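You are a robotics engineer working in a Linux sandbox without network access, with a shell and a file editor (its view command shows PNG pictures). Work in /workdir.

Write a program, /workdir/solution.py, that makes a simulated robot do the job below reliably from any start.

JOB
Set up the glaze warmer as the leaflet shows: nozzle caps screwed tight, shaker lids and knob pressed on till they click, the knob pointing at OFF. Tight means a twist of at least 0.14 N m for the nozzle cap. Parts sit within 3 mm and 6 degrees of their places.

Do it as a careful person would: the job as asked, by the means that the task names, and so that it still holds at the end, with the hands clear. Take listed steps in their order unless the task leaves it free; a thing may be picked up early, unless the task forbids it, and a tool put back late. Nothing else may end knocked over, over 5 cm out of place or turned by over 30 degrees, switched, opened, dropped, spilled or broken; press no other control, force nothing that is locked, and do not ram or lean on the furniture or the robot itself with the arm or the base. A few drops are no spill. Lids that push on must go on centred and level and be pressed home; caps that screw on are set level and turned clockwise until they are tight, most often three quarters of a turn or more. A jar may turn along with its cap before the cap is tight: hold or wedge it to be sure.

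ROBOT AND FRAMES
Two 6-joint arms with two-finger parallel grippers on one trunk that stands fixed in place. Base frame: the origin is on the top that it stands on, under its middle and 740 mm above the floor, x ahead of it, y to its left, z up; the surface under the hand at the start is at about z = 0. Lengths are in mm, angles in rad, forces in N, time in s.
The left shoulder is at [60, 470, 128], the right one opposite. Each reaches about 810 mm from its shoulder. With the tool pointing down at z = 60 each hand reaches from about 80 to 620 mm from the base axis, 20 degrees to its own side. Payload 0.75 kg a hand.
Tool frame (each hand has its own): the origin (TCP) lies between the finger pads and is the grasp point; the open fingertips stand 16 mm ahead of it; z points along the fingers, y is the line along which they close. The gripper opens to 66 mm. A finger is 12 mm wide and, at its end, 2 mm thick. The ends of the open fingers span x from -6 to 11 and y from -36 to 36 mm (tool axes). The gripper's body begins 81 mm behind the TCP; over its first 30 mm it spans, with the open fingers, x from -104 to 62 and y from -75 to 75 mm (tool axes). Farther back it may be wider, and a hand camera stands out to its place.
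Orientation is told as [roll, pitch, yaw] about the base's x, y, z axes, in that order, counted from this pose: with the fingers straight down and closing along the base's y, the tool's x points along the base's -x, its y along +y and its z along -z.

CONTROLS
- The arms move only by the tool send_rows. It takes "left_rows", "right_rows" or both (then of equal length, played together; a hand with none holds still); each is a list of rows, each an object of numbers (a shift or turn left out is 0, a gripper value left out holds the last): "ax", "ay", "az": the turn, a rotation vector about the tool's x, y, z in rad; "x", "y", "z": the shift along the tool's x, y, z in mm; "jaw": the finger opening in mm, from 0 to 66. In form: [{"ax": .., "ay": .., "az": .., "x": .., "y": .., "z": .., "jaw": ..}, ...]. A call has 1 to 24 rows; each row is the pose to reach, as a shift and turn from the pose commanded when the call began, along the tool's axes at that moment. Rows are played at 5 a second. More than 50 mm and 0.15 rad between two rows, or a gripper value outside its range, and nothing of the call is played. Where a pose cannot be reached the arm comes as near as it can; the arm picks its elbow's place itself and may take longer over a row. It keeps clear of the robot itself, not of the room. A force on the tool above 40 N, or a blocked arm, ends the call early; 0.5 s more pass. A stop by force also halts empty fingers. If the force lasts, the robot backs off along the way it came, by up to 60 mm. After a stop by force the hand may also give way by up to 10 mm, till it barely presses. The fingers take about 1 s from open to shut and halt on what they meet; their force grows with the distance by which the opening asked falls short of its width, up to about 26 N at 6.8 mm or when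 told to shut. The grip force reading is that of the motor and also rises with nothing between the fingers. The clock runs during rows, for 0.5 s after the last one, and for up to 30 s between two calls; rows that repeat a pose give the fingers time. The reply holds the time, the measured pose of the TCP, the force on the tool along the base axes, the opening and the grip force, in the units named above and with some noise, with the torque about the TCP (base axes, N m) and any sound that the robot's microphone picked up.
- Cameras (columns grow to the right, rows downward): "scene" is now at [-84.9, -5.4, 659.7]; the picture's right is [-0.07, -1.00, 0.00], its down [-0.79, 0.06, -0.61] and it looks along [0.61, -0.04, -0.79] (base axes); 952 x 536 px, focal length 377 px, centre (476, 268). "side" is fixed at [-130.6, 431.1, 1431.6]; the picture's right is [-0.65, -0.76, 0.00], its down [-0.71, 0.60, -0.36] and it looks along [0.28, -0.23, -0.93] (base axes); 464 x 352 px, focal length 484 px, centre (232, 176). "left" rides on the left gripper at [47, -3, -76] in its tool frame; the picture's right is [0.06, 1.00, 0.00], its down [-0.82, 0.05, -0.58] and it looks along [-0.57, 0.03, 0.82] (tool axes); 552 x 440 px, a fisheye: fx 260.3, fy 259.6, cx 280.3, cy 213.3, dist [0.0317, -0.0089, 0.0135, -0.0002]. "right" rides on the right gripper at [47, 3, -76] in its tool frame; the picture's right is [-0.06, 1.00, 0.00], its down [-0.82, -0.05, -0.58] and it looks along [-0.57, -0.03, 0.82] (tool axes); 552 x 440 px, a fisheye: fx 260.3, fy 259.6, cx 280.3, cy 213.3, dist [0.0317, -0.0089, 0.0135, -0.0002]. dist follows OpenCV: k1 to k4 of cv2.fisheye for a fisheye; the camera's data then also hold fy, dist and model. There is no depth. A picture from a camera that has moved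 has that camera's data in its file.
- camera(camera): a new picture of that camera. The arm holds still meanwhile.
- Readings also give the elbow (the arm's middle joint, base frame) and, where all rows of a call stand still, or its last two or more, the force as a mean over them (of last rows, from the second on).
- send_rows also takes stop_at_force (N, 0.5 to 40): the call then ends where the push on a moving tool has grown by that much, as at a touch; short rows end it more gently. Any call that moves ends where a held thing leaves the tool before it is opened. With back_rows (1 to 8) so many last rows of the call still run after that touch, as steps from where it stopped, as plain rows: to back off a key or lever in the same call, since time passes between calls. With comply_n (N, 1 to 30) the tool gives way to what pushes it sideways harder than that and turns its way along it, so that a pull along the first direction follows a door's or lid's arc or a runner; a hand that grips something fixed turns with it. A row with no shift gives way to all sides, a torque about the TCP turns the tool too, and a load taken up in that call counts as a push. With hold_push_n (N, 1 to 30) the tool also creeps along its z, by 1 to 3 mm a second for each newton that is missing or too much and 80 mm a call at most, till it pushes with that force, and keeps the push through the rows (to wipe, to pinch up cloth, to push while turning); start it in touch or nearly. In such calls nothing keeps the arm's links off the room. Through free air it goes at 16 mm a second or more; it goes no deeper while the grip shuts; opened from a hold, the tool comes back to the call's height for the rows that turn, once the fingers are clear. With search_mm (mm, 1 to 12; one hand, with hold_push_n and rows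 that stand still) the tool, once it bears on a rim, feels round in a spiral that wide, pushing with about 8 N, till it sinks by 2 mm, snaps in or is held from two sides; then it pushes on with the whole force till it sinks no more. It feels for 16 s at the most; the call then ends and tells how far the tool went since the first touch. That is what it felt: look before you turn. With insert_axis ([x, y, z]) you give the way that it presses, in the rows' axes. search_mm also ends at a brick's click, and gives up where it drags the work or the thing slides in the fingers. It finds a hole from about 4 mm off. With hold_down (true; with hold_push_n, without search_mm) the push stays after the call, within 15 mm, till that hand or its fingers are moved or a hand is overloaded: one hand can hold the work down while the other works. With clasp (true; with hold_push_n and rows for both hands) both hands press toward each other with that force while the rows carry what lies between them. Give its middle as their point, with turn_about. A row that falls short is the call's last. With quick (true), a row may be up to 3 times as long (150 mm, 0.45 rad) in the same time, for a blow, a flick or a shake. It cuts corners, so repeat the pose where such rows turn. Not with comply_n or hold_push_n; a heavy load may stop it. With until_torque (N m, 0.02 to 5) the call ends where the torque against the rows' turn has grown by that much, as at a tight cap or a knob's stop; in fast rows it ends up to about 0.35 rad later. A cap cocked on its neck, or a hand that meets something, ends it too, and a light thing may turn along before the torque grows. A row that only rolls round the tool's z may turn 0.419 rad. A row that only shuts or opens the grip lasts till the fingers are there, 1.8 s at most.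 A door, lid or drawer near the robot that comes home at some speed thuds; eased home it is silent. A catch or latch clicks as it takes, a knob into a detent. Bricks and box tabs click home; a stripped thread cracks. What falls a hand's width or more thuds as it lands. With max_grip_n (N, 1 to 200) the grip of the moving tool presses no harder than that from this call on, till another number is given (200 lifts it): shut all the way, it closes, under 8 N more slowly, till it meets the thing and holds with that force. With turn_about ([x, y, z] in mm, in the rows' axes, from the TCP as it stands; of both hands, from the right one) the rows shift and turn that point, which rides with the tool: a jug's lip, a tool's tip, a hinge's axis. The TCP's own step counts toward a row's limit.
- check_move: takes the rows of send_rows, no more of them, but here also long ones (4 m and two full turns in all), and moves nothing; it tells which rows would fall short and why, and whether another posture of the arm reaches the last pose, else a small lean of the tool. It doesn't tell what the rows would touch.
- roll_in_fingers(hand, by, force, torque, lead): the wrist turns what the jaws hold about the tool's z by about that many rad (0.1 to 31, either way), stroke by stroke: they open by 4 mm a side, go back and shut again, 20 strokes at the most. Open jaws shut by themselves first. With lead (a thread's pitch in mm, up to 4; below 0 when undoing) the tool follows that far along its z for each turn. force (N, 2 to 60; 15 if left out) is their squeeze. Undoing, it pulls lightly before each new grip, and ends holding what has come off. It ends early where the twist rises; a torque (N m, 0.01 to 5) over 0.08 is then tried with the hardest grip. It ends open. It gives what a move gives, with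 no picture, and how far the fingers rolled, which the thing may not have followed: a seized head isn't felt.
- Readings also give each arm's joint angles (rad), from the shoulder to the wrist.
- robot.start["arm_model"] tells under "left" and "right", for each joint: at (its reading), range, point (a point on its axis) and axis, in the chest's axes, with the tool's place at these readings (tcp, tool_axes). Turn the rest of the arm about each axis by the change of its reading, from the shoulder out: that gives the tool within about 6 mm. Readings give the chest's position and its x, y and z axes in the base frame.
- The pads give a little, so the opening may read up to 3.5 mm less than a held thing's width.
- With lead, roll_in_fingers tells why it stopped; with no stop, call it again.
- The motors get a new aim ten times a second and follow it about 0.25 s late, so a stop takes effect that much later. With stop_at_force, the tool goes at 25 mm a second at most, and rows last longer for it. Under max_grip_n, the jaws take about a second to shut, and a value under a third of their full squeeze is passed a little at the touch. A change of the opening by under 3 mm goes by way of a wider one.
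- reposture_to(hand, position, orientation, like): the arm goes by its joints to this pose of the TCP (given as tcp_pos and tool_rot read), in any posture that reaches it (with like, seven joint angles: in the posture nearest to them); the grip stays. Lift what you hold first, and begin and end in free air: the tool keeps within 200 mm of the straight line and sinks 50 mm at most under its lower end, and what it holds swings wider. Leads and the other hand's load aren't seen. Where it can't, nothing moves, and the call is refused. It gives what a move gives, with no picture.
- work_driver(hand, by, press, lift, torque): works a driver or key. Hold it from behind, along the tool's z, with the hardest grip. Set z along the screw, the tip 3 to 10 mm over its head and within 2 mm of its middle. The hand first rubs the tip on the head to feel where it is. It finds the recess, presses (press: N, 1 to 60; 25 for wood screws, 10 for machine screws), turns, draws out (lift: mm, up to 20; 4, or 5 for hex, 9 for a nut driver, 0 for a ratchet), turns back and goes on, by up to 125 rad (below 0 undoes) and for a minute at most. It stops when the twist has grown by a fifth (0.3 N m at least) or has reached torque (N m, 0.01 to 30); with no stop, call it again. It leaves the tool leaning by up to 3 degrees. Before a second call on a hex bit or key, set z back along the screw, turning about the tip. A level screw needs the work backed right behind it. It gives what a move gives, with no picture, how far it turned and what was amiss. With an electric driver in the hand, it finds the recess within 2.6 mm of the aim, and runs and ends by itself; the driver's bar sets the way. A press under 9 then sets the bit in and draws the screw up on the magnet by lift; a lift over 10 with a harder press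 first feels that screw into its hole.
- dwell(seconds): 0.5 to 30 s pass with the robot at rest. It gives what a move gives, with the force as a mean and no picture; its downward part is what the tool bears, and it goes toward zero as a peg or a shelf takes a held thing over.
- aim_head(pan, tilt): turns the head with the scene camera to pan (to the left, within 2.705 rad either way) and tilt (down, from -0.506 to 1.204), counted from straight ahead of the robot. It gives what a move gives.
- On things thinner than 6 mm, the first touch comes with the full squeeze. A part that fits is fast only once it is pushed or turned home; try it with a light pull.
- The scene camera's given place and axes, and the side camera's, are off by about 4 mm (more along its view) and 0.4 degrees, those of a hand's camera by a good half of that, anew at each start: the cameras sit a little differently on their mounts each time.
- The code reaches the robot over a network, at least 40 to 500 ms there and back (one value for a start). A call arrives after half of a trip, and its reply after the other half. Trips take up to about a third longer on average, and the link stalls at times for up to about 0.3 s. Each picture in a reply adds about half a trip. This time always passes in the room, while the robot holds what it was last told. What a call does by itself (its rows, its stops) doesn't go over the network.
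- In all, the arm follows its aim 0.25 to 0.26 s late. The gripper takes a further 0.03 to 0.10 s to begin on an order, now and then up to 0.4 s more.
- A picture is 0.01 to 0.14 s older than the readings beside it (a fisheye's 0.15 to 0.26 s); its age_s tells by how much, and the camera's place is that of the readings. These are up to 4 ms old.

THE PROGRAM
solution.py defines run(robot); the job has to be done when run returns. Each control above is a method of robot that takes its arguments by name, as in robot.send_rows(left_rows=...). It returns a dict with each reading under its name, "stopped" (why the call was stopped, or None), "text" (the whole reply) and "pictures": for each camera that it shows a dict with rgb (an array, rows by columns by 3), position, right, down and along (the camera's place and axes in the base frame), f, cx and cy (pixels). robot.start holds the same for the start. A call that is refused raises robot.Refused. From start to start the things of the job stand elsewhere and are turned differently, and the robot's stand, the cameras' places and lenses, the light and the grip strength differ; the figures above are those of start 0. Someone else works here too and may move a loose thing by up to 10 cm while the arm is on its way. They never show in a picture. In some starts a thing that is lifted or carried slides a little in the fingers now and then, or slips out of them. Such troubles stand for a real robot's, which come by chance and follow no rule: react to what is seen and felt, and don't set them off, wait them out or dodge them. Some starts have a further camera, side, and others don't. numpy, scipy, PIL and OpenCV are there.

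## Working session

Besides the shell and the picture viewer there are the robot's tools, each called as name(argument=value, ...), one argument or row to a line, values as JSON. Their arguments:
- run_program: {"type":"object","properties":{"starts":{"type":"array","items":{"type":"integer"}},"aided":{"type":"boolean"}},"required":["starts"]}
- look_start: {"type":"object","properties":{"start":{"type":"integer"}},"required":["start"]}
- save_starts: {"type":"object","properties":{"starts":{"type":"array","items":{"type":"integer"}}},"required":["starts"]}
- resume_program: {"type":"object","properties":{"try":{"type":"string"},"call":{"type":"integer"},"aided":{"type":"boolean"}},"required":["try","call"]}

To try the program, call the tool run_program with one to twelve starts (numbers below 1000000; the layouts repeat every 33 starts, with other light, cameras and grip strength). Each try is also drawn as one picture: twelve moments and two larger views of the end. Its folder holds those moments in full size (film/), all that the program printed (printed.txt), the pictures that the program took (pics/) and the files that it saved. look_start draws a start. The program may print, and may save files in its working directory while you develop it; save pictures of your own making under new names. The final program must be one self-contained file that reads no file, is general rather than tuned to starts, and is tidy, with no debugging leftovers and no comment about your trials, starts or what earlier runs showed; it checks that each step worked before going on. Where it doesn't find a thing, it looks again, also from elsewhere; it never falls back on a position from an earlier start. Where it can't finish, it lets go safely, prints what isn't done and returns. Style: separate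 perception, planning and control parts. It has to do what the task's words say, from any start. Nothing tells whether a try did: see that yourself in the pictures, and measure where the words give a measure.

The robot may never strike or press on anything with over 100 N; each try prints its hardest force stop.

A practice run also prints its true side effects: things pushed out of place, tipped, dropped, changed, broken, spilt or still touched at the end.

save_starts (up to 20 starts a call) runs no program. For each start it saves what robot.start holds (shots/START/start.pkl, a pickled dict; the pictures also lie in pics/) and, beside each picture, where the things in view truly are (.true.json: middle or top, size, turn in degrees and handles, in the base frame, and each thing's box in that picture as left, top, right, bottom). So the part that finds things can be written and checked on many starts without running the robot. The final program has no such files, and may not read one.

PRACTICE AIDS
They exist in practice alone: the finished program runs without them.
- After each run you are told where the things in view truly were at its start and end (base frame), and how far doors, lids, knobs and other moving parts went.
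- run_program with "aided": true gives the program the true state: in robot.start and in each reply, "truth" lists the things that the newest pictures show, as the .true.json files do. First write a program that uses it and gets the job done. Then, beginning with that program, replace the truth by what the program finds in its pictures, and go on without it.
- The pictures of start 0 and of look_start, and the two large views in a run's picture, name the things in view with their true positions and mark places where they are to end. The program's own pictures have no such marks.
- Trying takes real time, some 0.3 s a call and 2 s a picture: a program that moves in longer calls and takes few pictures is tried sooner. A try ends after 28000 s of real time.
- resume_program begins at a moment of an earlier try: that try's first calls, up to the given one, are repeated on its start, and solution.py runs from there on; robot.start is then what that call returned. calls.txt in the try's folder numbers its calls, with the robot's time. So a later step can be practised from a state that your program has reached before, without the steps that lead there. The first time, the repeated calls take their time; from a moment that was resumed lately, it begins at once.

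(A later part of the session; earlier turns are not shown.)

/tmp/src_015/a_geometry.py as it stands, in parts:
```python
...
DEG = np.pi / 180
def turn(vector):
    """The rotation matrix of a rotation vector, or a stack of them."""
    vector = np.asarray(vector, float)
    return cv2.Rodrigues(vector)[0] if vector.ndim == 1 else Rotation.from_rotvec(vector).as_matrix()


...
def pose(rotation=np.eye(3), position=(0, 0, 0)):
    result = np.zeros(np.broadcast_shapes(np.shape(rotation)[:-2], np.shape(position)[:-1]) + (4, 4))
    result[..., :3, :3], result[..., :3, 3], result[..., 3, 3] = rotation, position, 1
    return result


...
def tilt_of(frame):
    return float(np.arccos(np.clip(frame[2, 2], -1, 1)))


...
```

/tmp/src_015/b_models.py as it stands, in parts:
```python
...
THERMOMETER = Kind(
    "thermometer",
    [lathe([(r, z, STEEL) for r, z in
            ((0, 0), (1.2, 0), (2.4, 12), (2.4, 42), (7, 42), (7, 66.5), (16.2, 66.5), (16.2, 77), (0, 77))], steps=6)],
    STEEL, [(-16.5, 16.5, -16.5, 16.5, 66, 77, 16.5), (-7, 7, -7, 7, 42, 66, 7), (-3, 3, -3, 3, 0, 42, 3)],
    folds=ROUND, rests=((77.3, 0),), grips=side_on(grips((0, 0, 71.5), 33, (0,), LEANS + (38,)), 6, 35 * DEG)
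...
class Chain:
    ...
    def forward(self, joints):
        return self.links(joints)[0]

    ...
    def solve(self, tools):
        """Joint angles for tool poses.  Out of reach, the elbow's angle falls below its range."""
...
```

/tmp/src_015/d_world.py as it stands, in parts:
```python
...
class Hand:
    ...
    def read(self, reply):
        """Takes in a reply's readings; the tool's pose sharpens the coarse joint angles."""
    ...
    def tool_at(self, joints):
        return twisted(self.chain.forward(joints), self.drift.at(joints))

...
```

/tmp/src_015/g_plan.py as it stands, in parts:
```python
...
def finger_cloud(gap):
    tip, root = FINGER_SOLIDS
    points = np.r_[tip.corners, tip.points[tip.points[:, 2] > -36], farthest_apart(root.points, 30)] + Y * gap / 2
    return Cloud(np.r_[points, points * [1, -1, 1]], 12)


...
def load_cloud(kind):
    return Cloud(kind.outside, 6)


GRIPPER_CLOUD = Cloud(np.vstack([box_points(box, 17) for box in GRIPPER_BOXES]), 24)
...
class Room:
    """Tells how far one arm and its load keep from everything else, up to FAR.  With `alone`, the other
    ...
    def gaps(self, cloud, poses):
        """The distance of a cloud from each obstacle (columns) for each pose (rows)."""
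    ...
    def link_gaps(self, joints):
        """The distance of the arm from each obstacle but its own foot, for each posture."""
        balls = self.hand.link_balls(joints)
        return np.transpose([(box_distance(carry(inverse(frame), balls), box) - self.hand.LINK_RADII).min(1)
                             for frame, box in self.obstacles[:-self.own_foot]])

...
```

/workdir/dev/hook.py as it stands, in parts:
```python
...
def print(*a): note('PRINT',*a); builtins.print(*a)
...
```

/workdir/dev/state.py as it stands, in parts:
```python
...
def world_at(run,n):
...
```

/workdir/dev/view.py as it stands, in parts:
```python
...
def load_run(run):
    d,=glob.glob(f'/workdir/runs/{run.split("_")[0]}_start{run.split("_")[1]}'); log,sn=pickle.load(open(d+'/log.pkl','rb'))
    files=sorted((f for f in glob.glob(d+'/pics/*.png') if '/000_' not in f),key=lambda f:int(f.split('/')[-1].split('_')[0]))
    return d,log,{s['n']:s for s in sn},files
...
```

```bash
cd /workdir && sed -n 360,385p runs/015_start32/notes.txt | cut -c1-220; cat dev/state.py; python3 - <<'E'
import pickle,numpy as np,glob
for d in sorted(glob.glob('runs/01[0345]_*')):
    try: log,snaps=pickle.load(open(d+'/log.pkl','rb'))
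    except Exception: continue
    seated=False; out=[]
    for i,(n,k,r) in enumerate(log):
        for t in r.get('truth',[]):
            if 'thermometer' in t['name']:
                if t['centre'][2] in (86,87) and t['tilt']<3: seated=True
                elif seated and t['tilt']>4 and t['centre'][2]<95: out.append((i,t['tilt'])); seated=False
    if out: print(d,out)
E
```

```text
171 328 PLAN pandan bottle right final cost 4.2 lean 30 30 [463.5  -7.2  71.3]
171 328  route left gap 25.0 top 369
172 333   mv l 16 dq [ -952.0 -1037.9   714.3   -17.4    97.6   576.3] miss [ 2.3 -6.3  2.1 -1.8 -1.4 12.1] lead [ -7.9 -18.2  -1.6   0.8   2.3  -5.9] --+-++ free F12
172 333  route right gap 25.0 top 369
173 338   mv r 17 dq [  673.0  1192.1  -735.5   437.8  -386.4 -1057.3] miss [ 0.8 -5.2  8.3 -2.3 -3.4  4.0] lead [  2.3  -3.6 -17.3   6.6  -2.6  -7.5] ++-+-- free F24
174 338    look r [ 0.0  0.1  0.1  0.0 -0.1  0.2] sd [0.0 0.0 0.0 0.1 0.1 0.1] warm0.90 pand0.93 ther0.82 well0.79 stra0.80 choc0.84 
174 338    pic 55 pandan bottle true [139.0 -37.0  71.0] tilt 0 yaw 11.0 est-true [0.1 1.4 0.3] tilt 0.1
175 340   mv r 6 dq [  52.6  101.1    1.8    0.8 -118.7    2.7] miss [ 1.0  2.2 -4.6 -1.6  2.7  3.1] lead [  1.3 -10.3  -5.3   7.8  -8.9  -1.0] ++-0-0 free F25
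176 340    look r [ 0.1  0.2 -0.1  0.9 -0.3 -0.1] sd [0.0 0.1 0.1 0.2 0.3 0.1] warm0.79 pand0.85 well0.77 choc0.74 
176 340    pic 56 pandan bottle true [139.0 -37.0  71.0] tilt 0 yaw 11.0 est-true [0.3 1.4 0.3] tilt 0.1
176 340   steer [ 0.1 -0.2 -0.5 -0.6 -0.0 -0.6]
177 342  gap 41.5 42.0 0.0
177 342  route right gap 25.0 top 372
178 348   mv r 22 dq [ 150.3 -435.3  409.1 -112.2 -111.8  345.8] miss [  2.5  -9.5   6.5   8.2 -13.7   0.2] lead [-0.9  4.8 -4.2 -1.8  7.0  1.9] ++++-+ free F9
179 348    load 0.79 [ 0.1  0.1  0.0  1.4 -0.1 -0.5] 0.79 [ 0.1  0.1  0.0  1.4 -0.1 -0.5]
179 348    look r [-0.0 -0.2 -0.0 -0.5 -0.3  0.5] sd [0.1 0.0 0.1 0.2 0.2 0.2] warm0.90 ther0.40 
179 348    look r [-0.1 -0.2  0.0 -0.5 -0.1  0.6] sd [0.1 0.0 0.1 0.2 0.3 0.2] warm0.90 
179 348    pic 57 pandan bottle true [ 40.0 -43.0 179.0] tilt 1 yaw -1.0 est-true [-1.0  0.5  0.5] tilt 0.9
179 348   steer [ -0.8   0.5   0.1   1.1  -1.8 -24.3]
180 351   mv r 5 dq [ -3.3  19.8  45.2   7.9 -44.0 -23.7] miss [ 0.1 11.3 -4.0 -4.3  6.3 -1.5] lead [ -3.9  -8.8   2.7   7.2 -10.0  -5.6] -+++-- free F4
181 351    load 0.77 [ 0.1  0.3  0.1  1.8 -0.0 -0.8] 0.79 [ 0.2  0.4  0.1  2.0 -0.1 -0.9]
181 351    look r [-0.0 -0.1 -0.1  0.1  0.9  0.1] sd [0.1 0.0 0.1 0.1 0.2 0.1] warm0.88 ther0.17 
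182 351    load 0.78 [ 0.1  0.4  0.1  2.0 -0.1 -0.9] 0.79 [ 0.4  0.4  0.4  2.0 -0.2 -0.9]
182 351    look r [-0.0 -0.1 -0.1  0.1  0.7 -0.2] sd [0.1 0.0 0.1 0.1 0.2 0.1] warm0.87 ther0.24 AGAIN
182 351    look r [-0.0 -0.1 -0.1  0.0  0.8 -0.1] sd [0.1 0.0 0.1 0.1 0.3 0.2] warm0.89 AGAIN
182 351    pic 59 pandan bottle true [ 42.0 -44.0 149.0] tilt 1 yaw 0.0 est-true [-0.8  0.5  0.7] tilt 1.1
"""world as it was after a look"""
from view import *
UN=np.r_[DEG,DEG,DEG,1,1,1]
def world_at(run,n):
    d,log,sn,files=load_run(run); p,s,parts,w=snap(run,n); W=World(log[0][2]); W.parts=parts; W.warmer=w; W.leaflet=Thing(LEAFLET,s['leaflet'])
    for t,q in zip(parts,s['parts']): t.doubt=q[3]
    m=[r for _,_,r in log[:n] if 'left_tcp_pos' in r][-1]
    for h in W.hands: h.read(m)
    h=W.hands[s['cam']=='right']; h.mount=s['mount']; h.hold=s['hold']; h.seized=s['seized']; h.load=None if s['load'] is None else parts[s['load']]
    h.drift.learn(h.joints,(np.zeros(6),spread(3*DEG,10)),(twist_between(h.chain.forward(h.joints),p.pose@inverse(h.mount)),spread(.1*DEG,.2)))
    return W,h,p
runs/014_start66 [(298, 5)]
runs/015_start32 [(178, 25), (738, 6), (767, 156)]
```

```bash
cd /workdir && cat > /tmp/k1.py <<'E'
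import sys; sys.path.insert(0,'dev')
from state import *
W,h,p=world_at('015_32',176)
d,log,sn,files=load_run('015_32')
s=[x for x in sn if x['n']==179][0]
h.read(log[177][2]); h.load=W.parts[s['load']]; h.hold=s['seized']
rows=log[178][1]['right_rows']; T=h.chain.forward(h.joints)
R=Room(W,h); th=[q for q in W.parts if q.kind is THERMOMETER][0]; print(th.centre)
cols=[i for i,(f,b) in enumerate(R.obstacles) if f is th.pose]
for r in rows:
    t=T@pose(turn(np.array([r['ax'],r['ay'],r['az']])),(r['x'],r['y'],r['z'])); q=h.chain.solve(t); tt=h.tool_at(q)
    print((tt@h.hold)[:3,3].round(0), 'tilt %.0f'%(tilt_of(tt@h.hold)/DEG), R.gaps(load_cloud(h.load.kind),(tt@h.hold)[None])[0,cols].min().round(1), R.gaps(finger_cloud(42),tt[None])[0,cols].min().round(1), R.gaps(GRIPPER_CLOUD,tt[None])[0,cols].min().round(1),R.link_gaps(q[None])[0,cols].min().round(1))
print(log[178][2]['text'])
for i in (175,176,177,178): print([ (t['name'],t['centre'],t['tilt']) for t in log[i][2]['truth'] if 'therm' in t['name'] or 'pandan' in t['name'] or 'plate' in t['name']])
E
OMP_NUM_THREADS=1 python3 /tmp/k1.py
```

```text
Traceback (most recent call last):
  File "/tmp/k1.py", line 5, in <module>
    s=[x for x in sn if x['n']==179][0]
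                        ~^^^^^
TypeError: 'int' object is not subscriptable
```

```bash
cd /workdir && cat dev/view.py | head -30; sed -i "s/s=\[x for x in sn if x\['n'\]==179\]\[0\]/s=sn[179]/" /tmp/k1.py; OMP_NUM_THREADS=1 python3 /tmp/k1.py
```

```text
"""python3 dev/view.py run call[,call..] [crop x0,y0,x1,y1] [scale] [raw]"""
import sys; sys.path.insert(0,'/workdir/dev')
from lib import *
import functools
@functools.cache
def load_run(run):
    d,=glob.glob(f'/workdir/runs/{run.split("_")[0]}_start{run.split("_")[1]}'); log,sn=pickle.load(open(d+'/log.pkl','rb'))
    files=sorted((f for f in glob.glob(d+'/pics/*.png') if '/000_' not in f),key=lambda f:int(f.split('/')[-1].split('_')[0]))
    return d,log,{s['n']:s for s in sn},files
def snap(run,n):
    d,log,sn,files=load_run(run); s=sn[n]; data=dict(log[n][2]['pictures'][s['cam']]); data['rgb']=cv2.imread(files[s['npic']-1])[...,::-1].copy()
    p=Picture(data); p.pose=s['pose']; p.doubt=s['doubt']
    kinds=(INSERT, PLATE, *BOTTLES, *SHAKERS, KNOB, THERMOMETER, *[CAP, LID] * 3)
    parts=[Thing(k,q[0]) for k,q in zip(kinds,s['parts'])]
    for t,q in zip(parts,s['parts']): t.known,t.seated=q[1:3]
    return p,s,parts,Thing(WARMER,s['warmer'])
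if __name__=='__main__':
    a=sys.argv; crop=[int(x) for x in a[3].split(',')] if len(a)>3 and a[3]!='-' else [0,0,552,440]; sc=float(a[4]) if len(a)>4 else 1; mode=a[5] if len(a)>5 else 'd'
    ims=[]
    for n in a[2].split(','):
        run=a[1]
        if ':' in n: run,n=n.split(':')
        p,s,parts,w=snap(run,int(n))
        for m in mode:
            im=draw(p,[w]+[t for t in parts if t.known] if m=='d' else [],sc); im=im[int(crop[1]*sc):int(crop[3]*sc),int(crop[0]*sc):int(crop[2]*sc)].copy(); cv2.putText(im,n,(4,16),0,.55,(0,255,255),2); ims.append(im)
    k=max(1,min(len(ims),1700//ims[0].shape[1])); ims+=[ims[0]*0]*(-len(ims)%k)
    cv2.imwrite('/workdir/v/a.png',np.vstack([np.hstack(ims[i:i+k]) for i in range(0,len(ims),k)]))
[365.21 -56.25  86.6 ]
[469.  -1.  47.] tilt 2 25.0 25.0 25.0 118.5
[469.  -1.  67.] tilt 2 25.0 25.0 25.0 134.5
[467.  -3.  79.] tilt 0 25.0 25.0 25.0 149.3
[465. -10. 111.] tilt 1 25.0 25.0 25.0 174.7
[462. -18. 143.] tilt 3 25.0 25.0 25.0 201.1
[449. -47. 170.] tilt 5 25.0 25.0 25.0 228.4
[435. -77. 199.] tilt 7 25.0 25.0 25.0 258.5
[ 419. -109.  226.] tilt 10 25.0 25.0 25.0 287.8
[ 401. -143.  249.] tilt 13 25.0 25.0 25.0 316.1
[ 382. -177.  269.] tilt 15 25.0 25.0 25.0 343.5
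[ 361. -212.  287.] tilt 18 25.0 25.0 25.0 369.9
[ 339. -249.  301.] tilt 21 25.0 25.0 25.0 395.3
[ 315. -267.  309.] tilt 22 25.0 25.0 25.0 411.7
[ 293. -230.  297.] tilt 22 25.0 25.0 25.0 390.9
[ 307. -194.  273.] tilt 19 25.0 25.0 25.0 357.2
[ 319. -158.  248.] tilt 16 25.0 25.0 25.0 322.6
[ 330. -123.  221.] tilt 13 25.0 25.0 25.0 287.3
[341. -89. 192.] tilt 9 25.0 25.0 25.0 251.1
[350. -57. 162.] tilt 6 25.0 25.0 25.0 214.1
[358. -30. 133.] tilt 2 9.0 25.0 25.0 179.9
[363. -17. 118.] tilt 1 3.2 25.0 25.0 162.2
[365. -11. 111.] tilt 1 9.0 25.0 25.0 153.9
[365. -11. 111.] tilt 1 9.0 25.0 25.0 153.9
clock: 348.5
left_tcp_pos: [304.9, 470.1, 369.1]
left_tool_rot: [-0.002, -0.295, 0.012]
left_force: [4.3, 0.6, 2.6]
left_torque: [0.05, -0.12, 0.0]
left_finger_gap: 50.4
left_gripper_force: 0.0
left_joint angles: [0.002, -0.461, 0.0, 1.559, -0.002, 1.751, 0.01]
left_elbow: [-18.4, 467.4, 423.1]
right_tcp_pos: [365.1, -12.6, 194.8]
right_tool_rot: [0.012, -0.513, 1.494]
right_force: [-2.0, -0.7, 8.6]
right_torque: [-0.32, 0.23, 0.09]
right_finger_gap: 41.5
right_gripper_force: 32.5
right_joint angles: [0.876, 0.387, 0.0, 1.23, 0.332, 1.122, -0.705]
right_elbow: [170.9, -341.1, 385.1]
right joints allow a turn about the tool's z of: [3.665, -2.269]
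chest position: [0.0, 0.0, 127.8]
chest axes: [[1.0, 0.0, 0.0001], [0.0, 1.0, 0.0], [-0.0001, 0.0, 1.0]]
head pan, tilt: [0.0, 1.018]
[('well plate', [366.0, 31.0, 97.0], 0), ('pandan glaze bottle', [464.0, -7.0, 71.0], 0), ('dial thermometer', [366.0, -57.0, 87.0], 0)]
[('well plate', [366.0, 31.0, 97.0], 0), ('pandan glaze bottle', [464.0, -7.0, 71.0], 0), ('dial thermometer', [366.0, -57.0, 87.0], 0)]
[('well plate', [366.0, 31.0, 97.0], 0), ('pandan glaze bottle', [465.0, -6.0, 71.0], 0), ('dial thermometer', [366.0, -57.0, 87.0], 0)]
[('well plate', [366.0, 31.0, 97.0], 0), ('pandan glaze bottle', [365.0, -13.0, 179.0], 1), ('dial thermometer', [367.0, -57.0, 89.0], 25)]
```

```bash
cd /workdir && cat runs/*/printed.txt | grep -i "stopped\|refused" | sed 's/[0-9.]\+/N/g' | sort | uniq -c | sort -rn | head -20; python3 - <<'E'
import pickle,glob,re,collections
c=collections.Counter()
for d in sorted(glob.glob('runs/0*_*')):
    try: x=pickle.load(open(d+'/log.pkl','rb'))
    except Exception: continue
    log=x[0] if isinstance(x,tuple) else x
    n=0
    for e in log:
        try: s=e[2].get('stopped')
        except Exception: continue
        if s: c[re.sub(r'[-0-9.]+','N',s)]+=1; n+='force' in s or 'block' in s
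    if n: print(d,n)
for k,v in c.most_common(): print(v,k)
E
grep -n "PRINT\|PECK\|PLAN" runs/015_start21/notes.txt | cut -c1-150 | grep -B12 -A8 "doesn't go in" | head -50; grep -n "PRINT\|PECK\|PLAN" runs/015_start22/notes.txt | cut -c1-150 | grep -B3 -A3 "PRINT"
```

```text
     39 stopped in row N (left hand): the force on the tool passed its limit at N N (the readings are from after the 
     35 refused: row N steps farther than a row can; nothing moved
     10 stopped in row N (left hand): the held thing left the tool; the commanded pose is now the measured one
      9 stopped in row N (right hand): the held thing left the tool; the commanded pose is now the measured one
      3 stopped in row N (right hand): the force on the tool passed its limit at N N (the readings are from after the stop); the commanded pose is now the measured one
      3 stopped in row N (left hand): the force on the tool passed its limit at N N (the readings are from after the stop); the commanded pose is now the measured one
      2     raise Setback(reply["stopped"])
      1 taken N dict_keys(['stopped', 'text', 'taken', 'truth', 'pictures', 'real', 'cmd'])
      1 stopped in row N (right hand): the force on the tool passed its limit at N N (the readings are from after the
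      1 stopped in row N (right hand): the force on the tool passed its limit at N N (the readings are from after th
      1 ['Refused', '__class__', '__delattr__', '__dict__', '__dir__', '__doc__', '__eq__', '__firstlineno__', '__format__', '__ge__', '__getattr__', '__getattribute__', '__getstate__', '__gt__', '__hash__', '__init__', '__init_subclass__', '__le__', '__lt__', '__module__', '__ne__', '__new__', '__reduce__', '__reduce_ex__', '__repr__', '__setattr__', '__sizeof__', '__static_attributes__', '__str__', '__subclasshook__', '__weakref__', '_answer', '_n', 'start']
      1 <run_path>NSetback: stopped in row N (right hand): the force on the tool passed its limit at N N (the readings are from after the stop); the commanded pose is now the measured one
      1 <run_path>NSetback: stopped in row N (left hand): the arm was blocked (upper arm on something outside); the commanded pose is now the measured one
runs/004_start1 1
runs/004_start19 1
runs/005_start13 1
runs/005_start21 2
runs/005_start4 1
runs/005_start8 3
runs/008_start19 3
runs/008_start28 1
runs/008_start6 6
runs/013_start51 1
runs/013_start60 2
runs/014_start72 1
runs/015_start19 27
42 stopped in row N (left hand): the force on the tool passed its limit at N N (the readings are from after the stop); the commanded pose is now the measured one
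10 stopped in row N (left hand): the held thing left the tool; the commanded pose is now the measured one
10 stopped in row N (right hand): the held thing left the tool; the commanded pose is now the measured one
5 stopped in row N (right hand): the force on the tool passed its limit at N N (the readings are from after the stop); the commanded pose is now the measured one
2 stopped in row N (left hand): the torque grew by the amount asked; the commanded pose is now the measured one
1 the force on the tool changed by as much as was asked; the commanded pose is now the measured one
1 stopped in row N (left hand): the arm was blocked (upper arm on something outside); the commanded pose is now the measured one
1 stopped in row N (right hand): the force on the tool passed its limit at N N (the readings are from after the stop) (hand on the robot's body); the commanded pose is now the measured one
1215:602 1206 PLAN shaker lid right final cost 7.4 lean 15 15 [ 295.8 -203.8   19.9]
1247:616 1232  PECK lid of the yellow shaker 0 -2.7 -2.3
1260:621 1238  PECK lid of the yellow shaker 1 -7.0 -6.7
1268:625 1243 PLAN shaker lid right final cost 3.6 lean 0 0 [ 304.1 -317.4   20.0]
1302:640 1273  PECK lid of the blue shaker 0 -1.2 -0.7
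1319:647 1282  PECK lid of the blue shaker 1 -0.5 0.1
1338:655 1292  PECK lid of the blue shaker 2 -1.9 -1.2
1357:663 1303  PECK lid of the blue shaker 3 -2.2 -1.3
1374:670 1312  PECK lid of the blue shaker 4 -0.1 0.4
1393:678 1323  PECK lid of the blue shaker 5 -3.2 -2.8
1406:683 1329  PECK lid of the blue shaker 6 -0.9 -0.4
1427:692 1341  PECK lid of the blue shaker 7 -0.7 -0.2
1429:693 1343 PRINT in mount <run_path>.Setback: the shaker lid doesn't go in
1430:693 1343 PRINT the shaker lid doesn't go in
1431:693 1343 PLAN shaker lid right final cost 1.5 lean 1 1 [217.5  60.0 111.3]
1450:700 1352  PECK lid of the blue shaker 0 -1.4 -0.7
1465:706 1360  PECK lid of the blue shaker 1 -1.7 -1.2
1486:715 1371  PECK lid of the blue shaker 2 -2.1 -1.3
1501:721 1379  PECK lid of the blue shaker 3 -6.4 -5.7
1505:723 1383 PRINT a pose was out of reach
1512:727 1387 PLAN heat knob right final cost 7.1 lean 14 0 [394.1 -39.9  22.2]
1544:741 1422  PECK heat knob 0 -7.0 -6.6
368:183 347  PECK strawberry bottle 0 -11.1 -10.8
380:190 355 PLAN pandan bottle right final cost 4.0 lean 30 30 [ 103.1 -146.9   59.5]
420:208 390  PECK pandan bottle 0 -4.1 -3.3
435:216 398 PRINT in mount <run_path>.Setback: the pandan bottle sticks on its way in
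436:216 398 PRINT the pandan bottle sticks on its way in
437:216 398 PLAN pandan bottle right final cost 3.6 lean 34 32 [365.4  42.5 148.6]
460:225 408  PECK pandan bottle 0 -5.3 -5.2
472:232 417 PLAN nozzle cap right [130.0   0.0   0.0] cost 7.2 lean 0 0 [ 424.0 -106.2   33.2]
--
1143:565 1011 PLAN red shaker left final cost 1.0 lean 15 15 [ 239.5 -107.6   42.5]
1181:583 1040  PECK red shaker 0 -6.3 -5.9
1191:588 1046 PLAN yellow shaker right final cost 9.1 lean 45 45 [ 172.0 -196.8   19.7]
1206:597 1068 PRINT in mount <run_path>.Setback: stopped in row 8 (right hand): the held thing left the tool; the commanded pose is now the measured o
1207:597 1068 PRINT stopped in row 8 (right hand): the held thing left the tool; the commanded pose is now the measured one
1215:605 1084 PLAN yellow shaker right final cost 9.2 lean 45 45 [ 167.4 -195.9   19.9]
1252:624 1118  PECK yellow shaker 0 -7.3 -7.1
1262:629 1124 PLAN blue shaker right [110.0 240.0   0.0] cost 9.2 lean 45 45 [ 167.6 -266.1   20.1]
--
1521:756 1348  PECK lid of the blue shaker 2 -5.3 -5.2
1529:760 1352 PLAN heat knob right final cost 0.3 lean 0 0 [ 515.1 -173.2   22.3]
1568:777 1382  PECK heat knob 0 -6.6 -6.5
1622:797 1421 PRINT The glaze warmer is set up.
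1623:797 1421 PRINT real 2786 waiting 2089 calls 797 pics 211 clock 1421.2
```

```bash
cd /workdir && cat dev/pecks.py; OMP_NUM_THREADS=1 python3 dev/pecks.py 015 | tail -30 | cut -c1-200
```

```text
"""pecks needed per kind, over runs"""
import sys,glob,re,collections
res=collections.defaultdict(list)
for r in sys.argv[1:]:
  for d in sorted(glob.glob(f'/workdir/runs/{r}_*')):
    lean=None; n=collections.Counter(); L={}
    try: lines=open(d+'/notes.txt').read().split('\n')
    except OSError: continue
    for l in lines:
        m=re.search(r'PLAN .* final .*lean (\d+) (\d+)',l)
        if m: lean=m[2]
        m=re.search(r'PECK (.*?) (\d) ',l)
        if m: n[m[1]]+=1; L.setdefault(m[1],lean)
    for k,v in n.items(): res[k.split()[0] if ' of ' in k else k.split()[-1],L[k]].append(v)
for k in sorted(res): print(k,len(res[k]),dict(sorted(collections.Counter(res[k]).items())))
('bottle', '0') 25 {1: 25}
('bottle', '15') 5 {1: 4, 2: 1}
('bottle', '30') 3 {1: 2, 2: 1}
('cap', '0') 10 {1: 10}
('cap', '15') 11 {1: 10, 2: 1}
('cap', '30') 11 {1: 10, 2: 1}
('cap', '7') 1 {1: 1}
('insert', '0') 8 {1: 7, 2: 1}
('insert', '12') 4 {1: 4}
('knob', '0') 10 {1: 6, 2: 4}
('knob', '15') 2 {1: 1, 2: 1}
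('lid', '0') 11 {1: 6, 2: 1, 3: 2, 5: 1, 12: 1}
('lid', '15') 14 {1: 10, 2: 3, 3: 1}
('lid', '30') 9 {1: 8, 5: 1}
('plate', '0') 12 {1: 1, 2: 8, 3: 1, 4: 1, 5: 1}
('shaker', '0') 9 {1: 9}
('shaker', '15') 16 {1: 16}
('shaker', '30') 5 {1: 5}
('shaker', '45') 4 {1: 2, 2: 2}
('thermometer', '38') 7 {1: 7}
('thermometer', '45') 1 {1: 1}
('thermometer', '60') 3 {1: 1, 2: 1, 3: 1}
```

```bash
cd /workdir && for d in runs/015_*; do echo -n "$d "; grep PECK $d/notes.txt | sed 's/.*PECK //; s/ [0-9] .*//' | uniq -c | awk '{n=$1; $1=""; if(n>1) printf "%s:%d", substr($0,1,16), n}'; echo; done
```

```text
runs/015_start12  water insert:2 well plate:2 heat knob:2
runs/015_start13  well plate:2 yellow shaker:2 blue shaker:2
runs/015_start19  heat knob:2
runs/015_start20  well plate:2 cap of the pand:2 lid of the red :3 heat knob:2
runs/015_start21  well plate:2 lid of the yell:2 lid of the blue:12
runs/015_start22  well plate:2 pandan bottle:2 lid of the blue:3
runs/015_start24  well plate:4 lid of the yell:5 lid of the blue:2 heat knob:2
runs/015_start25  well plate:2 lid of the red :2
runs/015_start30  well plate:2 cap of the choc:2 lid of the red :5 lid of the yell:2
runs/015_start32  well plate:5 lid of the blue:3 thermometer:2
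runs/015_start40  well plate:3 thermometer:2
runs/015_start43  well plate:2 chocolate bottl:2 heat knob:2
```

```bash
cd /workdir && grep -B1 "confirm thermometer" runs/01[45]_*/notes.txt | grep -v "^--" | sed 's/runs.//; s/.notes.txt//; s/thermometer//' | awk 'NR%2{a=$0; next}{sub(/.*pic [0-9]* /,"",a); print $0, "|", a}' | cut -c1-230
```

```text
014_start66:90 199  confirm  0.75 0.76 [-0.6 -0.3  1.7  0.5  0.3  0.2] [-1.1 -0.9 -0.0  2.2 -1.0  0.5] |  true [ 43.0 -87.0  87.0] tilt 0 yaw -129.0 est-true [-0.9  0.7 -0.5] tilt 0.7
014_start66:461 930  confirm  0.84 0.87 [-0.1  0.4  2.8  1.0 -0.5 -0.2] [-6.3 -1.6 -0.0  4.0 -7.0 -1.8] |  true [ 42.0 -88.0  87.0] tilt 0 yaw -129.0 est-true [-1.5 -0.7  1.0] tilt 0.4
014_start67:102 218  confirm  0.74 0.73 [ 0.1 -0.1  1.5 -1.1 -0.7 -0.1] [-0.2  3.8 -0.0 -7.8 -2.1  1.7] |  true [ 43.0 -89.0  87.0] tilt 0 yaw -105.0 est-true [ 0.4  0.4 -1.6] tilt 0.2
014_start67:485 949  confirm  0.83 0.91 [-0.1  0.4  1.4  0.5 -0.5 -0.3] [-6.3 -2.0  0.0  4.4 -6.8 -2.6] |  true [ 42.0 -89.0  87.0] tilt 0 yaw -105.0 est-true [-1.6 -1.2  1.7] tilt 0.4
014_start70:91 174  confirm  0.79 0.81 [-0.7  0.0  2.4  0.5 -0.3 -0.2] [-2.2 -0.1  0.0  0.6 -2.8  0.2] |  true [ 43.0 -87.0  87.0] tilt 0 yaw -180.0 est-true [ 1.1 -1.4  0.2] tilt 0.7
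014_start70:436 756  confirm  0.88 0.86 [-0.3  0.6 -0.9  1.2 -0.1 -0.2] [-5.2  0.3  0.0  1.6 -6.0 -0.4] |  true [ 42.0 -88.0  87.0] tilt 0 yaw 180.0 est-true [ 0.4 -0.9 -0.5] tilt 0.7
014_start72:101 187  confirm  0.70 0.74 [-0.6  0.0  2.5  0.8 -1.7 -0.2] [-2.3  0.1  0.0  0.8 -4.9  0.4] |  true [ 42.0 -89.0  87.0] tilt 0 yaw 136.0 est-true [ 1.9 -1.4 -0.1] tilt 0.6
014_start72:562 942  confirm  0.80 0.87 [ 0.1  0.7 -1.7  1.1 -1.0 -0.3] [-6.6 -1.3 -0.0  4.1 -8.3 -1.6] |  true [ 40.0 -89.0  87.0] tilt 0 yaw 135.0 est-true [ 1.0 -1.8 -0.1] tilt 0.7
014_start73:91 194  confirm  0.84 0.85 [-0.1  0.5 -0.5 -0.0 -0.8  0.0] [-0.3  1.1  0.0 -0.9 -1.1  0.0] |  true [ 44.0 -89.0  87.0] tilt 0 yaw 97.0 est-true [-1.1 -0.3 -0.1] tilt 0.5
014_start73:935 1721  confirm  0.88 0.85 [ 0.1  0.3  0.6  0.4 -1.4 -0.2] [-6.1 -1.8  0.0  3.1 -8.6 -0.5] |  true [ 43.0 -90.0  87.0] tilt 0 yaw 96.0 est-true [-1.3 -0.1 -0.1] tilt 0.3
014_start74:108 228  confirm  0.75 0.74 [-0.0 -0.2  1.5 -0.9 -0.3 -0.1] [-0.2  0.1  0.0 -1.3 -0.5 -0.1] |  true [ 42.0 -89.0  87.0] tilt 0 yaw 79.0 est-true [ 1.2  1.2 -1.8] tilt 0.2
014_start74:454 807  confirm  0.84 0.87 [-0.1 -0.6  0.4 -2.7 -0.1 -0.3] [-5.3 -2.6  0.0  0.0 -5.7 -1.5] |  true [ 42.0 -89.0  87.0] tilt 0 yaw 79.0 est-true [ 0.1 -0.7  0.5] tilt 0.6
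014_start77:111 237  confirm  0.68 0.68 [ 0.2 -0.2  2.4 -1.1 -0.1 -0.2] [-1.6  4.3 -0.0 -9.2 -3.7  2.2] |  true [ 41.0 -86.0  87.0] tilt 0 yaw -79.0 est-true [ 2.6 -0.9 -1.8] tilt 0.3
014_start77:497 929  confirm  0.84 0.85 [-0.1  0.4 -0.3  0.6  0.1 -0.1] [-4.2 -2.3 -0.0  4.4 -4.1 -1.3] |  true [ 40.0 -88.0  87.0] tilt 0 yaw -80.0 est-true [ 1.5 -1.0 -0.8] tilt 0.4
014_start84:96 191  confirm  0.78 0.80 [-0.0 -0.1  0.6 -1.0 -0.2 -0.3] [-0.7  0.5  0.0 -1.1 -0.6 -0.8] |  true [ 42.0 -87.0  87.0] tilt 0 yaw 66.0 est-true [ 0.3 -0.1 -1.0] tilt 0.1
014_start84:685 1227  confirm  0.87 0.89 [-0.1  0.5  0.1  1.1 -0.2 -0.2] [-3.8 -0.6 -0.0  3.1 -3.6 -2.2] |  true [ 41.0 -87.0  87.0] tilt 0 yaw 65.0 est-true [-0.5 -0.6 -0.5] tilt 0.5
014_start93:170 376  confirm  0.72 0.75 [-0.3  0.1  1.7  0.1 -2.5 -0.6] [-3.0 -0.7  0.0  1.1 -5.6 -0.8] |  true [ 39.0 -85.0  87.0] tilt 0 yaw 135.0 est-true [ 1.8 -3.4  0.8] tilt 0.3
014_start93:683 1406  confirm  0.84 0.86 [-0.2  0.7  1.1  1.5 -0.0 -0.2] [-6.0  0.3  0.0  2.2 -6.1 -1.8] |  true [ 39.0 -85.0  87.0] tilt 0 yaw 135.0 est-true [ 1.7 -2.7  0.4] tilt 0.7
014_start94:96 194  confirm  0.87 0.86 [-0.4 -0.3 -0.7  0.0 -0.0  0.3] [-1.1 -0.5 -0.0  0.9 -1.4  0.6] |  true [ 41.0 -88.0  87.0] tilt 0 yaw -123.0 est-true [ 0.3 -0.0 -0.1] tilt 0.5
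014_start94:510 922  confirm  0.90 0.94 [-0.3 -0.4 -1.3 -2.7 -0.6 -0.3] [-5.0  1.9 -0.0 -5.6 -6.1 -0.9] |  true [ 40.0 -89.0  87.0] tilt 0 yaw -124.0 est-true [ 0.4 -0.1  0.3] tilt 0.5
014_start97:93 221  confirm  0.87 0.87 [-0.3 -0.4  2.2 -0.1  0.4  0.3] [-0.6 -0.7 -0.0  0.6 -0.3  0.5] |  true [ 40.0 -87.0  87.0] tilt 0 yaw 69.0 est-true [0.3 0.7 0.0] tilt 0.5
014_start97:502 1055  confirm  0.87 0.86 [-0.3  0.2  1.5 -0.1  0.1 -0.2] [-5.0 -1.7  0.0  2.7 -4.8 -1.6] |  true [ 40.0 -87.0  87.0] tilt 0 yaw 68.0 est-true [-0.3 -0.2 -0.6] tilt 0.3
015_start12:107 237  confirm  0.80 0.81 [ 0.1  0.0  2.1 -1.1 -1.1 -0.3] [-0.6  3.3  0.0 -5.7 -2.7  0.5] |  true [ 44.0 -88.0  87.0] tilt 0 yaw 1.0 est-true [-0.8  0.5 -1.0] tilt 0.1
015_start12:710 1468  confirm  0.76 0.86 [ 0.4  0.2 -0.7  0.6  0.5 -0.2] [ 4.1 -1.3 -0.0  2.9  4.9 -2.1] |  true [ 42.0 -90.0  87.0] tilt 0 yaw 0.0 est-true [-0.6  0.7 -1.7] tilt 0.4
015_start13:94 187  confirm  0.79 0.79 [-0.6 -0.1  1.3  0.9 -0.8 -0.2] [-2.4 -0.6 -0.0  1.4 -4.1  0.3] |  true [ 43.0 -88.0  87.0] tilt 0 yaw 177.0 est-true [-0.2 -0.6  0.3] tilt 0.6
015_start13:760 1411  confirm  0.82 0.93 [-0.0  0.3  5.3  1.0 -1.6 -0.2] [-5.3  0.8  0.0  1.1 -6.6 -2.8] |  true [ 42.0 -88.0  87.0] tilt 0 yaw 177.0 est-true [-1.5 -1.0  2.0] tilt 0.3
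015_start20:109 236  confirm  0.70 0.70 [ 0.1  0.1  1.4 -1.0 -0.2 -0.2] [-2.5  3.8  0.0 -7.1 -4.9  1.7] |  true [ 41.0 -85.0  87.0] tilt 0 yaw 37.0 est-true [ 2.4 -0.9 -1.4] tilt 0.1
015_start20:727 1416  confirm  0.82 0.81 [ 0.1  0.5  0.4  0.9 -0.1 -0.2] [-6.0 -3.5  0.0  6.3 -6.6 -1.3] |  true [ 39.0 -88.0  87.0] tilt 0 yaw 36.0 est-true [ 1.9 -1.4 -0.3] tilt 0.5
015_start21:144 378  confirm  0.70 0.75 [ 0.1  0.7 -1.2 -0.1 -0.3 -0.3] [ 0.4  1.9 -0.0 -1.0  1.5 -1.4] |  true [ 40.0 -88.0  87.0] tilt 0 yaw -6.0 est-true [ 1.5 -1.1 -0.3] tilt 0.7
015_start21:749 1435  confirm  0.89 0.85 [ 0.1  0.4 -0.9  1.0 -0.5 -0.1] [-4.7 -2.3  0.0  4.4 -5.9 -0.4] |  true [ 39.0 -88.0  87.0] tilt 0 yaw -7.0 est-true [ 1.7 -1.2 -0.7] tilt 0.4
015_start22:112 218  confirm  0.79 0.83 [ 0.3 -0.3  1.7 -1.8 -0.5 -0.4] [ 0.2  0.4  0.0 -1.7  0.2 -1.5] |  true [ 41.0 -87.0  87.0] tilt 0 yaw 160.0 est-true [ 0.6 -0.1 -0.6] tilt 0.4
015_start22:783 1393  confirm  0.85 0.83 [-0.1  0.5 -0.7  0.8 -0.4 -0.2] [-6.5 -1.0 -0.0  2.8 -7.6 -1.1] |  true [ 40.0 -89.0  87.0] tilt 0 yaw 159.0 est-true [-0.2 -0.6  0.3] tilt 0.5
015_start24:138 260  confirm  0.77 0.78 [-0.3  0.1  1.2 -1.1  0.5 -0.3] [-0.9  3.0 -0.0 -4.8 -0.3  0.0] |  true [ 43.0 -88.0  87.0] tilt 0 yaw -15.0 est-true [-1.2 -0.4 -0.6] tilt 0.3
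015_start24:821 1437  confirm  0.80 0.88 [ 0.0  0.3  5.3  0.7 -0.3 -0.2] [-6.5 -2.9  0.0  5.5 -6.7 -2.7] |  true [ 41.0 -89.0  87.0] tilt 0 yaw -16.0 est-true [-1.0 -0.8  1.3] tilt 0.3
015_start25:91 177  confirm  0.87 0.89 [-0.2 -0.1 -1.6  0.4  0.0  0.1] [-0.6 -0.3  0.0  1.3 -1.2  0.3] |  true [ 43.0 -88.0  87.0] tilt 0 yaw -130.0 est-true [ 0.8 -0.4  0.1] tilt 0.2
015_start25:757 1378  confirm  0.88 0.85 [ 0.0  0.5  0.3  0.8 -0.9 -0.2] [-4.4  0.3  0.0  1.4 -5.9 -0.9] |  true [ 40.0 -89.0  87.0] tilt 0 yaw -131.0 est-true [ 1.1 -1.3 -0.9] tilt 0.5
015_start30:100 229  confirm  0.78 0.80 [-0.2  0.0  2.6  0.4 -1.5 -0.4] [-4.5 -0.9 -0.0  1.5 -7.9  0.9] |  true [ 44.0 -86.0  87.0] tilt 0 yaw 62.0 est-true [-0.1 -1.6  0.9] tilt 0.2
015_start30:699 1429  confirm  0.85 0.86 [-0.2  0.4  0.9  1.1  0.0 -0.2] [-6.3 -2.7 -0.0  5.4 -6.4 -1.8] |  true [ 42.0 -89.0  87.0] tilt 0 yaw 62.0 est-true [-0.9 -0.1  0.2] tilt 0.4
015_start32:127 262  confirm  0.86 0.89 [-0.2  0.0 -0.5  0.7  0.5  0.5] [-0.4 -0.2  0.0  2.0 -0.8  0.9] |  true [ 42.0 -86.0  87.0] tilt 0 yaw -108.0 est-true [-1.3  1.3 -0.2] tilt 0.2
015_start32:706 1236  confirm  0.40 0.86 [0.0 0.0 0.0 0.0 0.0 0.0] [12.1 -1.6  0.0  1.2  3.6 -0.2] |  true [ 42.0 -91.0  89.0] tilt 21 yaw -112.0 est-true [-2.6  0.9 -1.5] tilt 0.0
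015_start32:728 1274  confirm  0.77 0.94 [ 0.4  0.1  3.4  0.5 -1.6 -0.3] [-3.0  0.2  0.0  0.8 -4.3 -3.6] |  true [ 40.0 -91.0  87.0] tilt 0 yaw -120.0 est-true [-0.5 -1.3  3.0] tilt 0.5
015_start32:730 1278  confirm  0.74 0.90 [ 0.4  0.0 -6.9 -0.7 -1.8 -0.4] [-6.0 -2.1 -0.0  3.5 -7.2 -4.9] |  true [ 40.0 -91.0  87.0] tilt 0 yaw -120.0 est-true [-1.4 -1.5  3.2] tilt 0.4
015_start32:742 1295  confirm  0.67 0.94 [ 0.2  0.4 -6.7  0.9 -1.4 -0.4] [-2.4  0.2  0.0  0.8 -2.1 -5.3] |  true [ 40.0 -90.0  87.0] tilt 0 yaw -120.0 est-true [ 0.2 -2.5  5.1] tilt 0.5
015_start32:744 1299  confirm  0.65 0.92 [ 0.4 -0.4 -1.1 -0.6 -0.7 -0.2] [-1.4 -0.0  0.0  0.9 -0.1 -7.3] |  true [ 40.0 -90.0  87.0] tilt 0 yaw -120.0 est-true [-1.5 -1.9  5.5] tilt 0.6
015_start32:756 1317  confirm  0.75 0.90 [ 0.1  0.2  5.9  0.1 -1.7 -0.4] [-6.3 -2.7  0.0  4.0 -7.4 -3.5] |  true [ 40.0 -90.0  87.0] tilt 0 yaw -120.0 est-true [-0.9 -2.1  3.4] tilt 0.2
015_start32:758 1320  confirm  0.76 0.90 [ 0.1 -0.2 -2.3 -0.9 -1.2 -0.4] [-6.9 -2.3 -0.0  3.1 -7.8 -4.3] |  true [ 40.0 -90.0  87.0] tilt 0 yaw -120.0 est-true [-1.6 -1.7  3.6] tilt 0.2
015_start32:819 1471  confirm  0.85 0.84 [ 0.3 -0.0  1.8  0.4 -1.0 -0.3] [-0.3 -0.8 -0.0  1.2 -0.8 -0.9] |  true [ 42.0 -90.0  87.0] tilt 0 yaw 177.0 est-true [-0.3 -0.1  0.1] tilt 0.3
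015_start40:111 220  confirm  0.75 0.77 [-0.2  0.3 -0.7  0.2  0.4 -0.0] [-0.2  0.5 -0.0  0.5  0.5 -0.1] |  true [ 44.0 -88.0  87.0] tilt 0 yaw 97.0 est-true [-0.8  0.3 -0.4] tilt 0.4
015_start40:737 1469  confirm  0.85 0.85 [-0.2  0.6  0.2  1.4 -0.2 -0.2] [-6.5 -0.9 -0.0  3.5 -7.2 -1.1] |  true [ 43.0 -89.0  87.0] tilt 0 yaw 96.0 est-true [-1.2 -0.4  0.4] tilt 0.6
015_start43:104 233  confirm  0.74 0.72 [ 0.2 -0.2  2.7 -0.7 -0.3 -0.1] [ 0.6  0.3  0.0 -1.1  0.3 -0.4] |  true [ 43.0 -88.0  87.0] tilt 0 yaw 108.0 est-true [ 0.6  1.1 -1.6] tilt 0.3
015_start43:624 1212  confirm  0.84 0.87 [-0.1  0.2  0.9  0.3  0.2 -0.1] [-5.3 -3.4  0.0  5.0 -5.2 -1.4] |  true [ 42.0 -89.0  87.0] tilt 0 yaw 108.0 est-true [-1.1 -0.3  0.0] tilt 0.3
```

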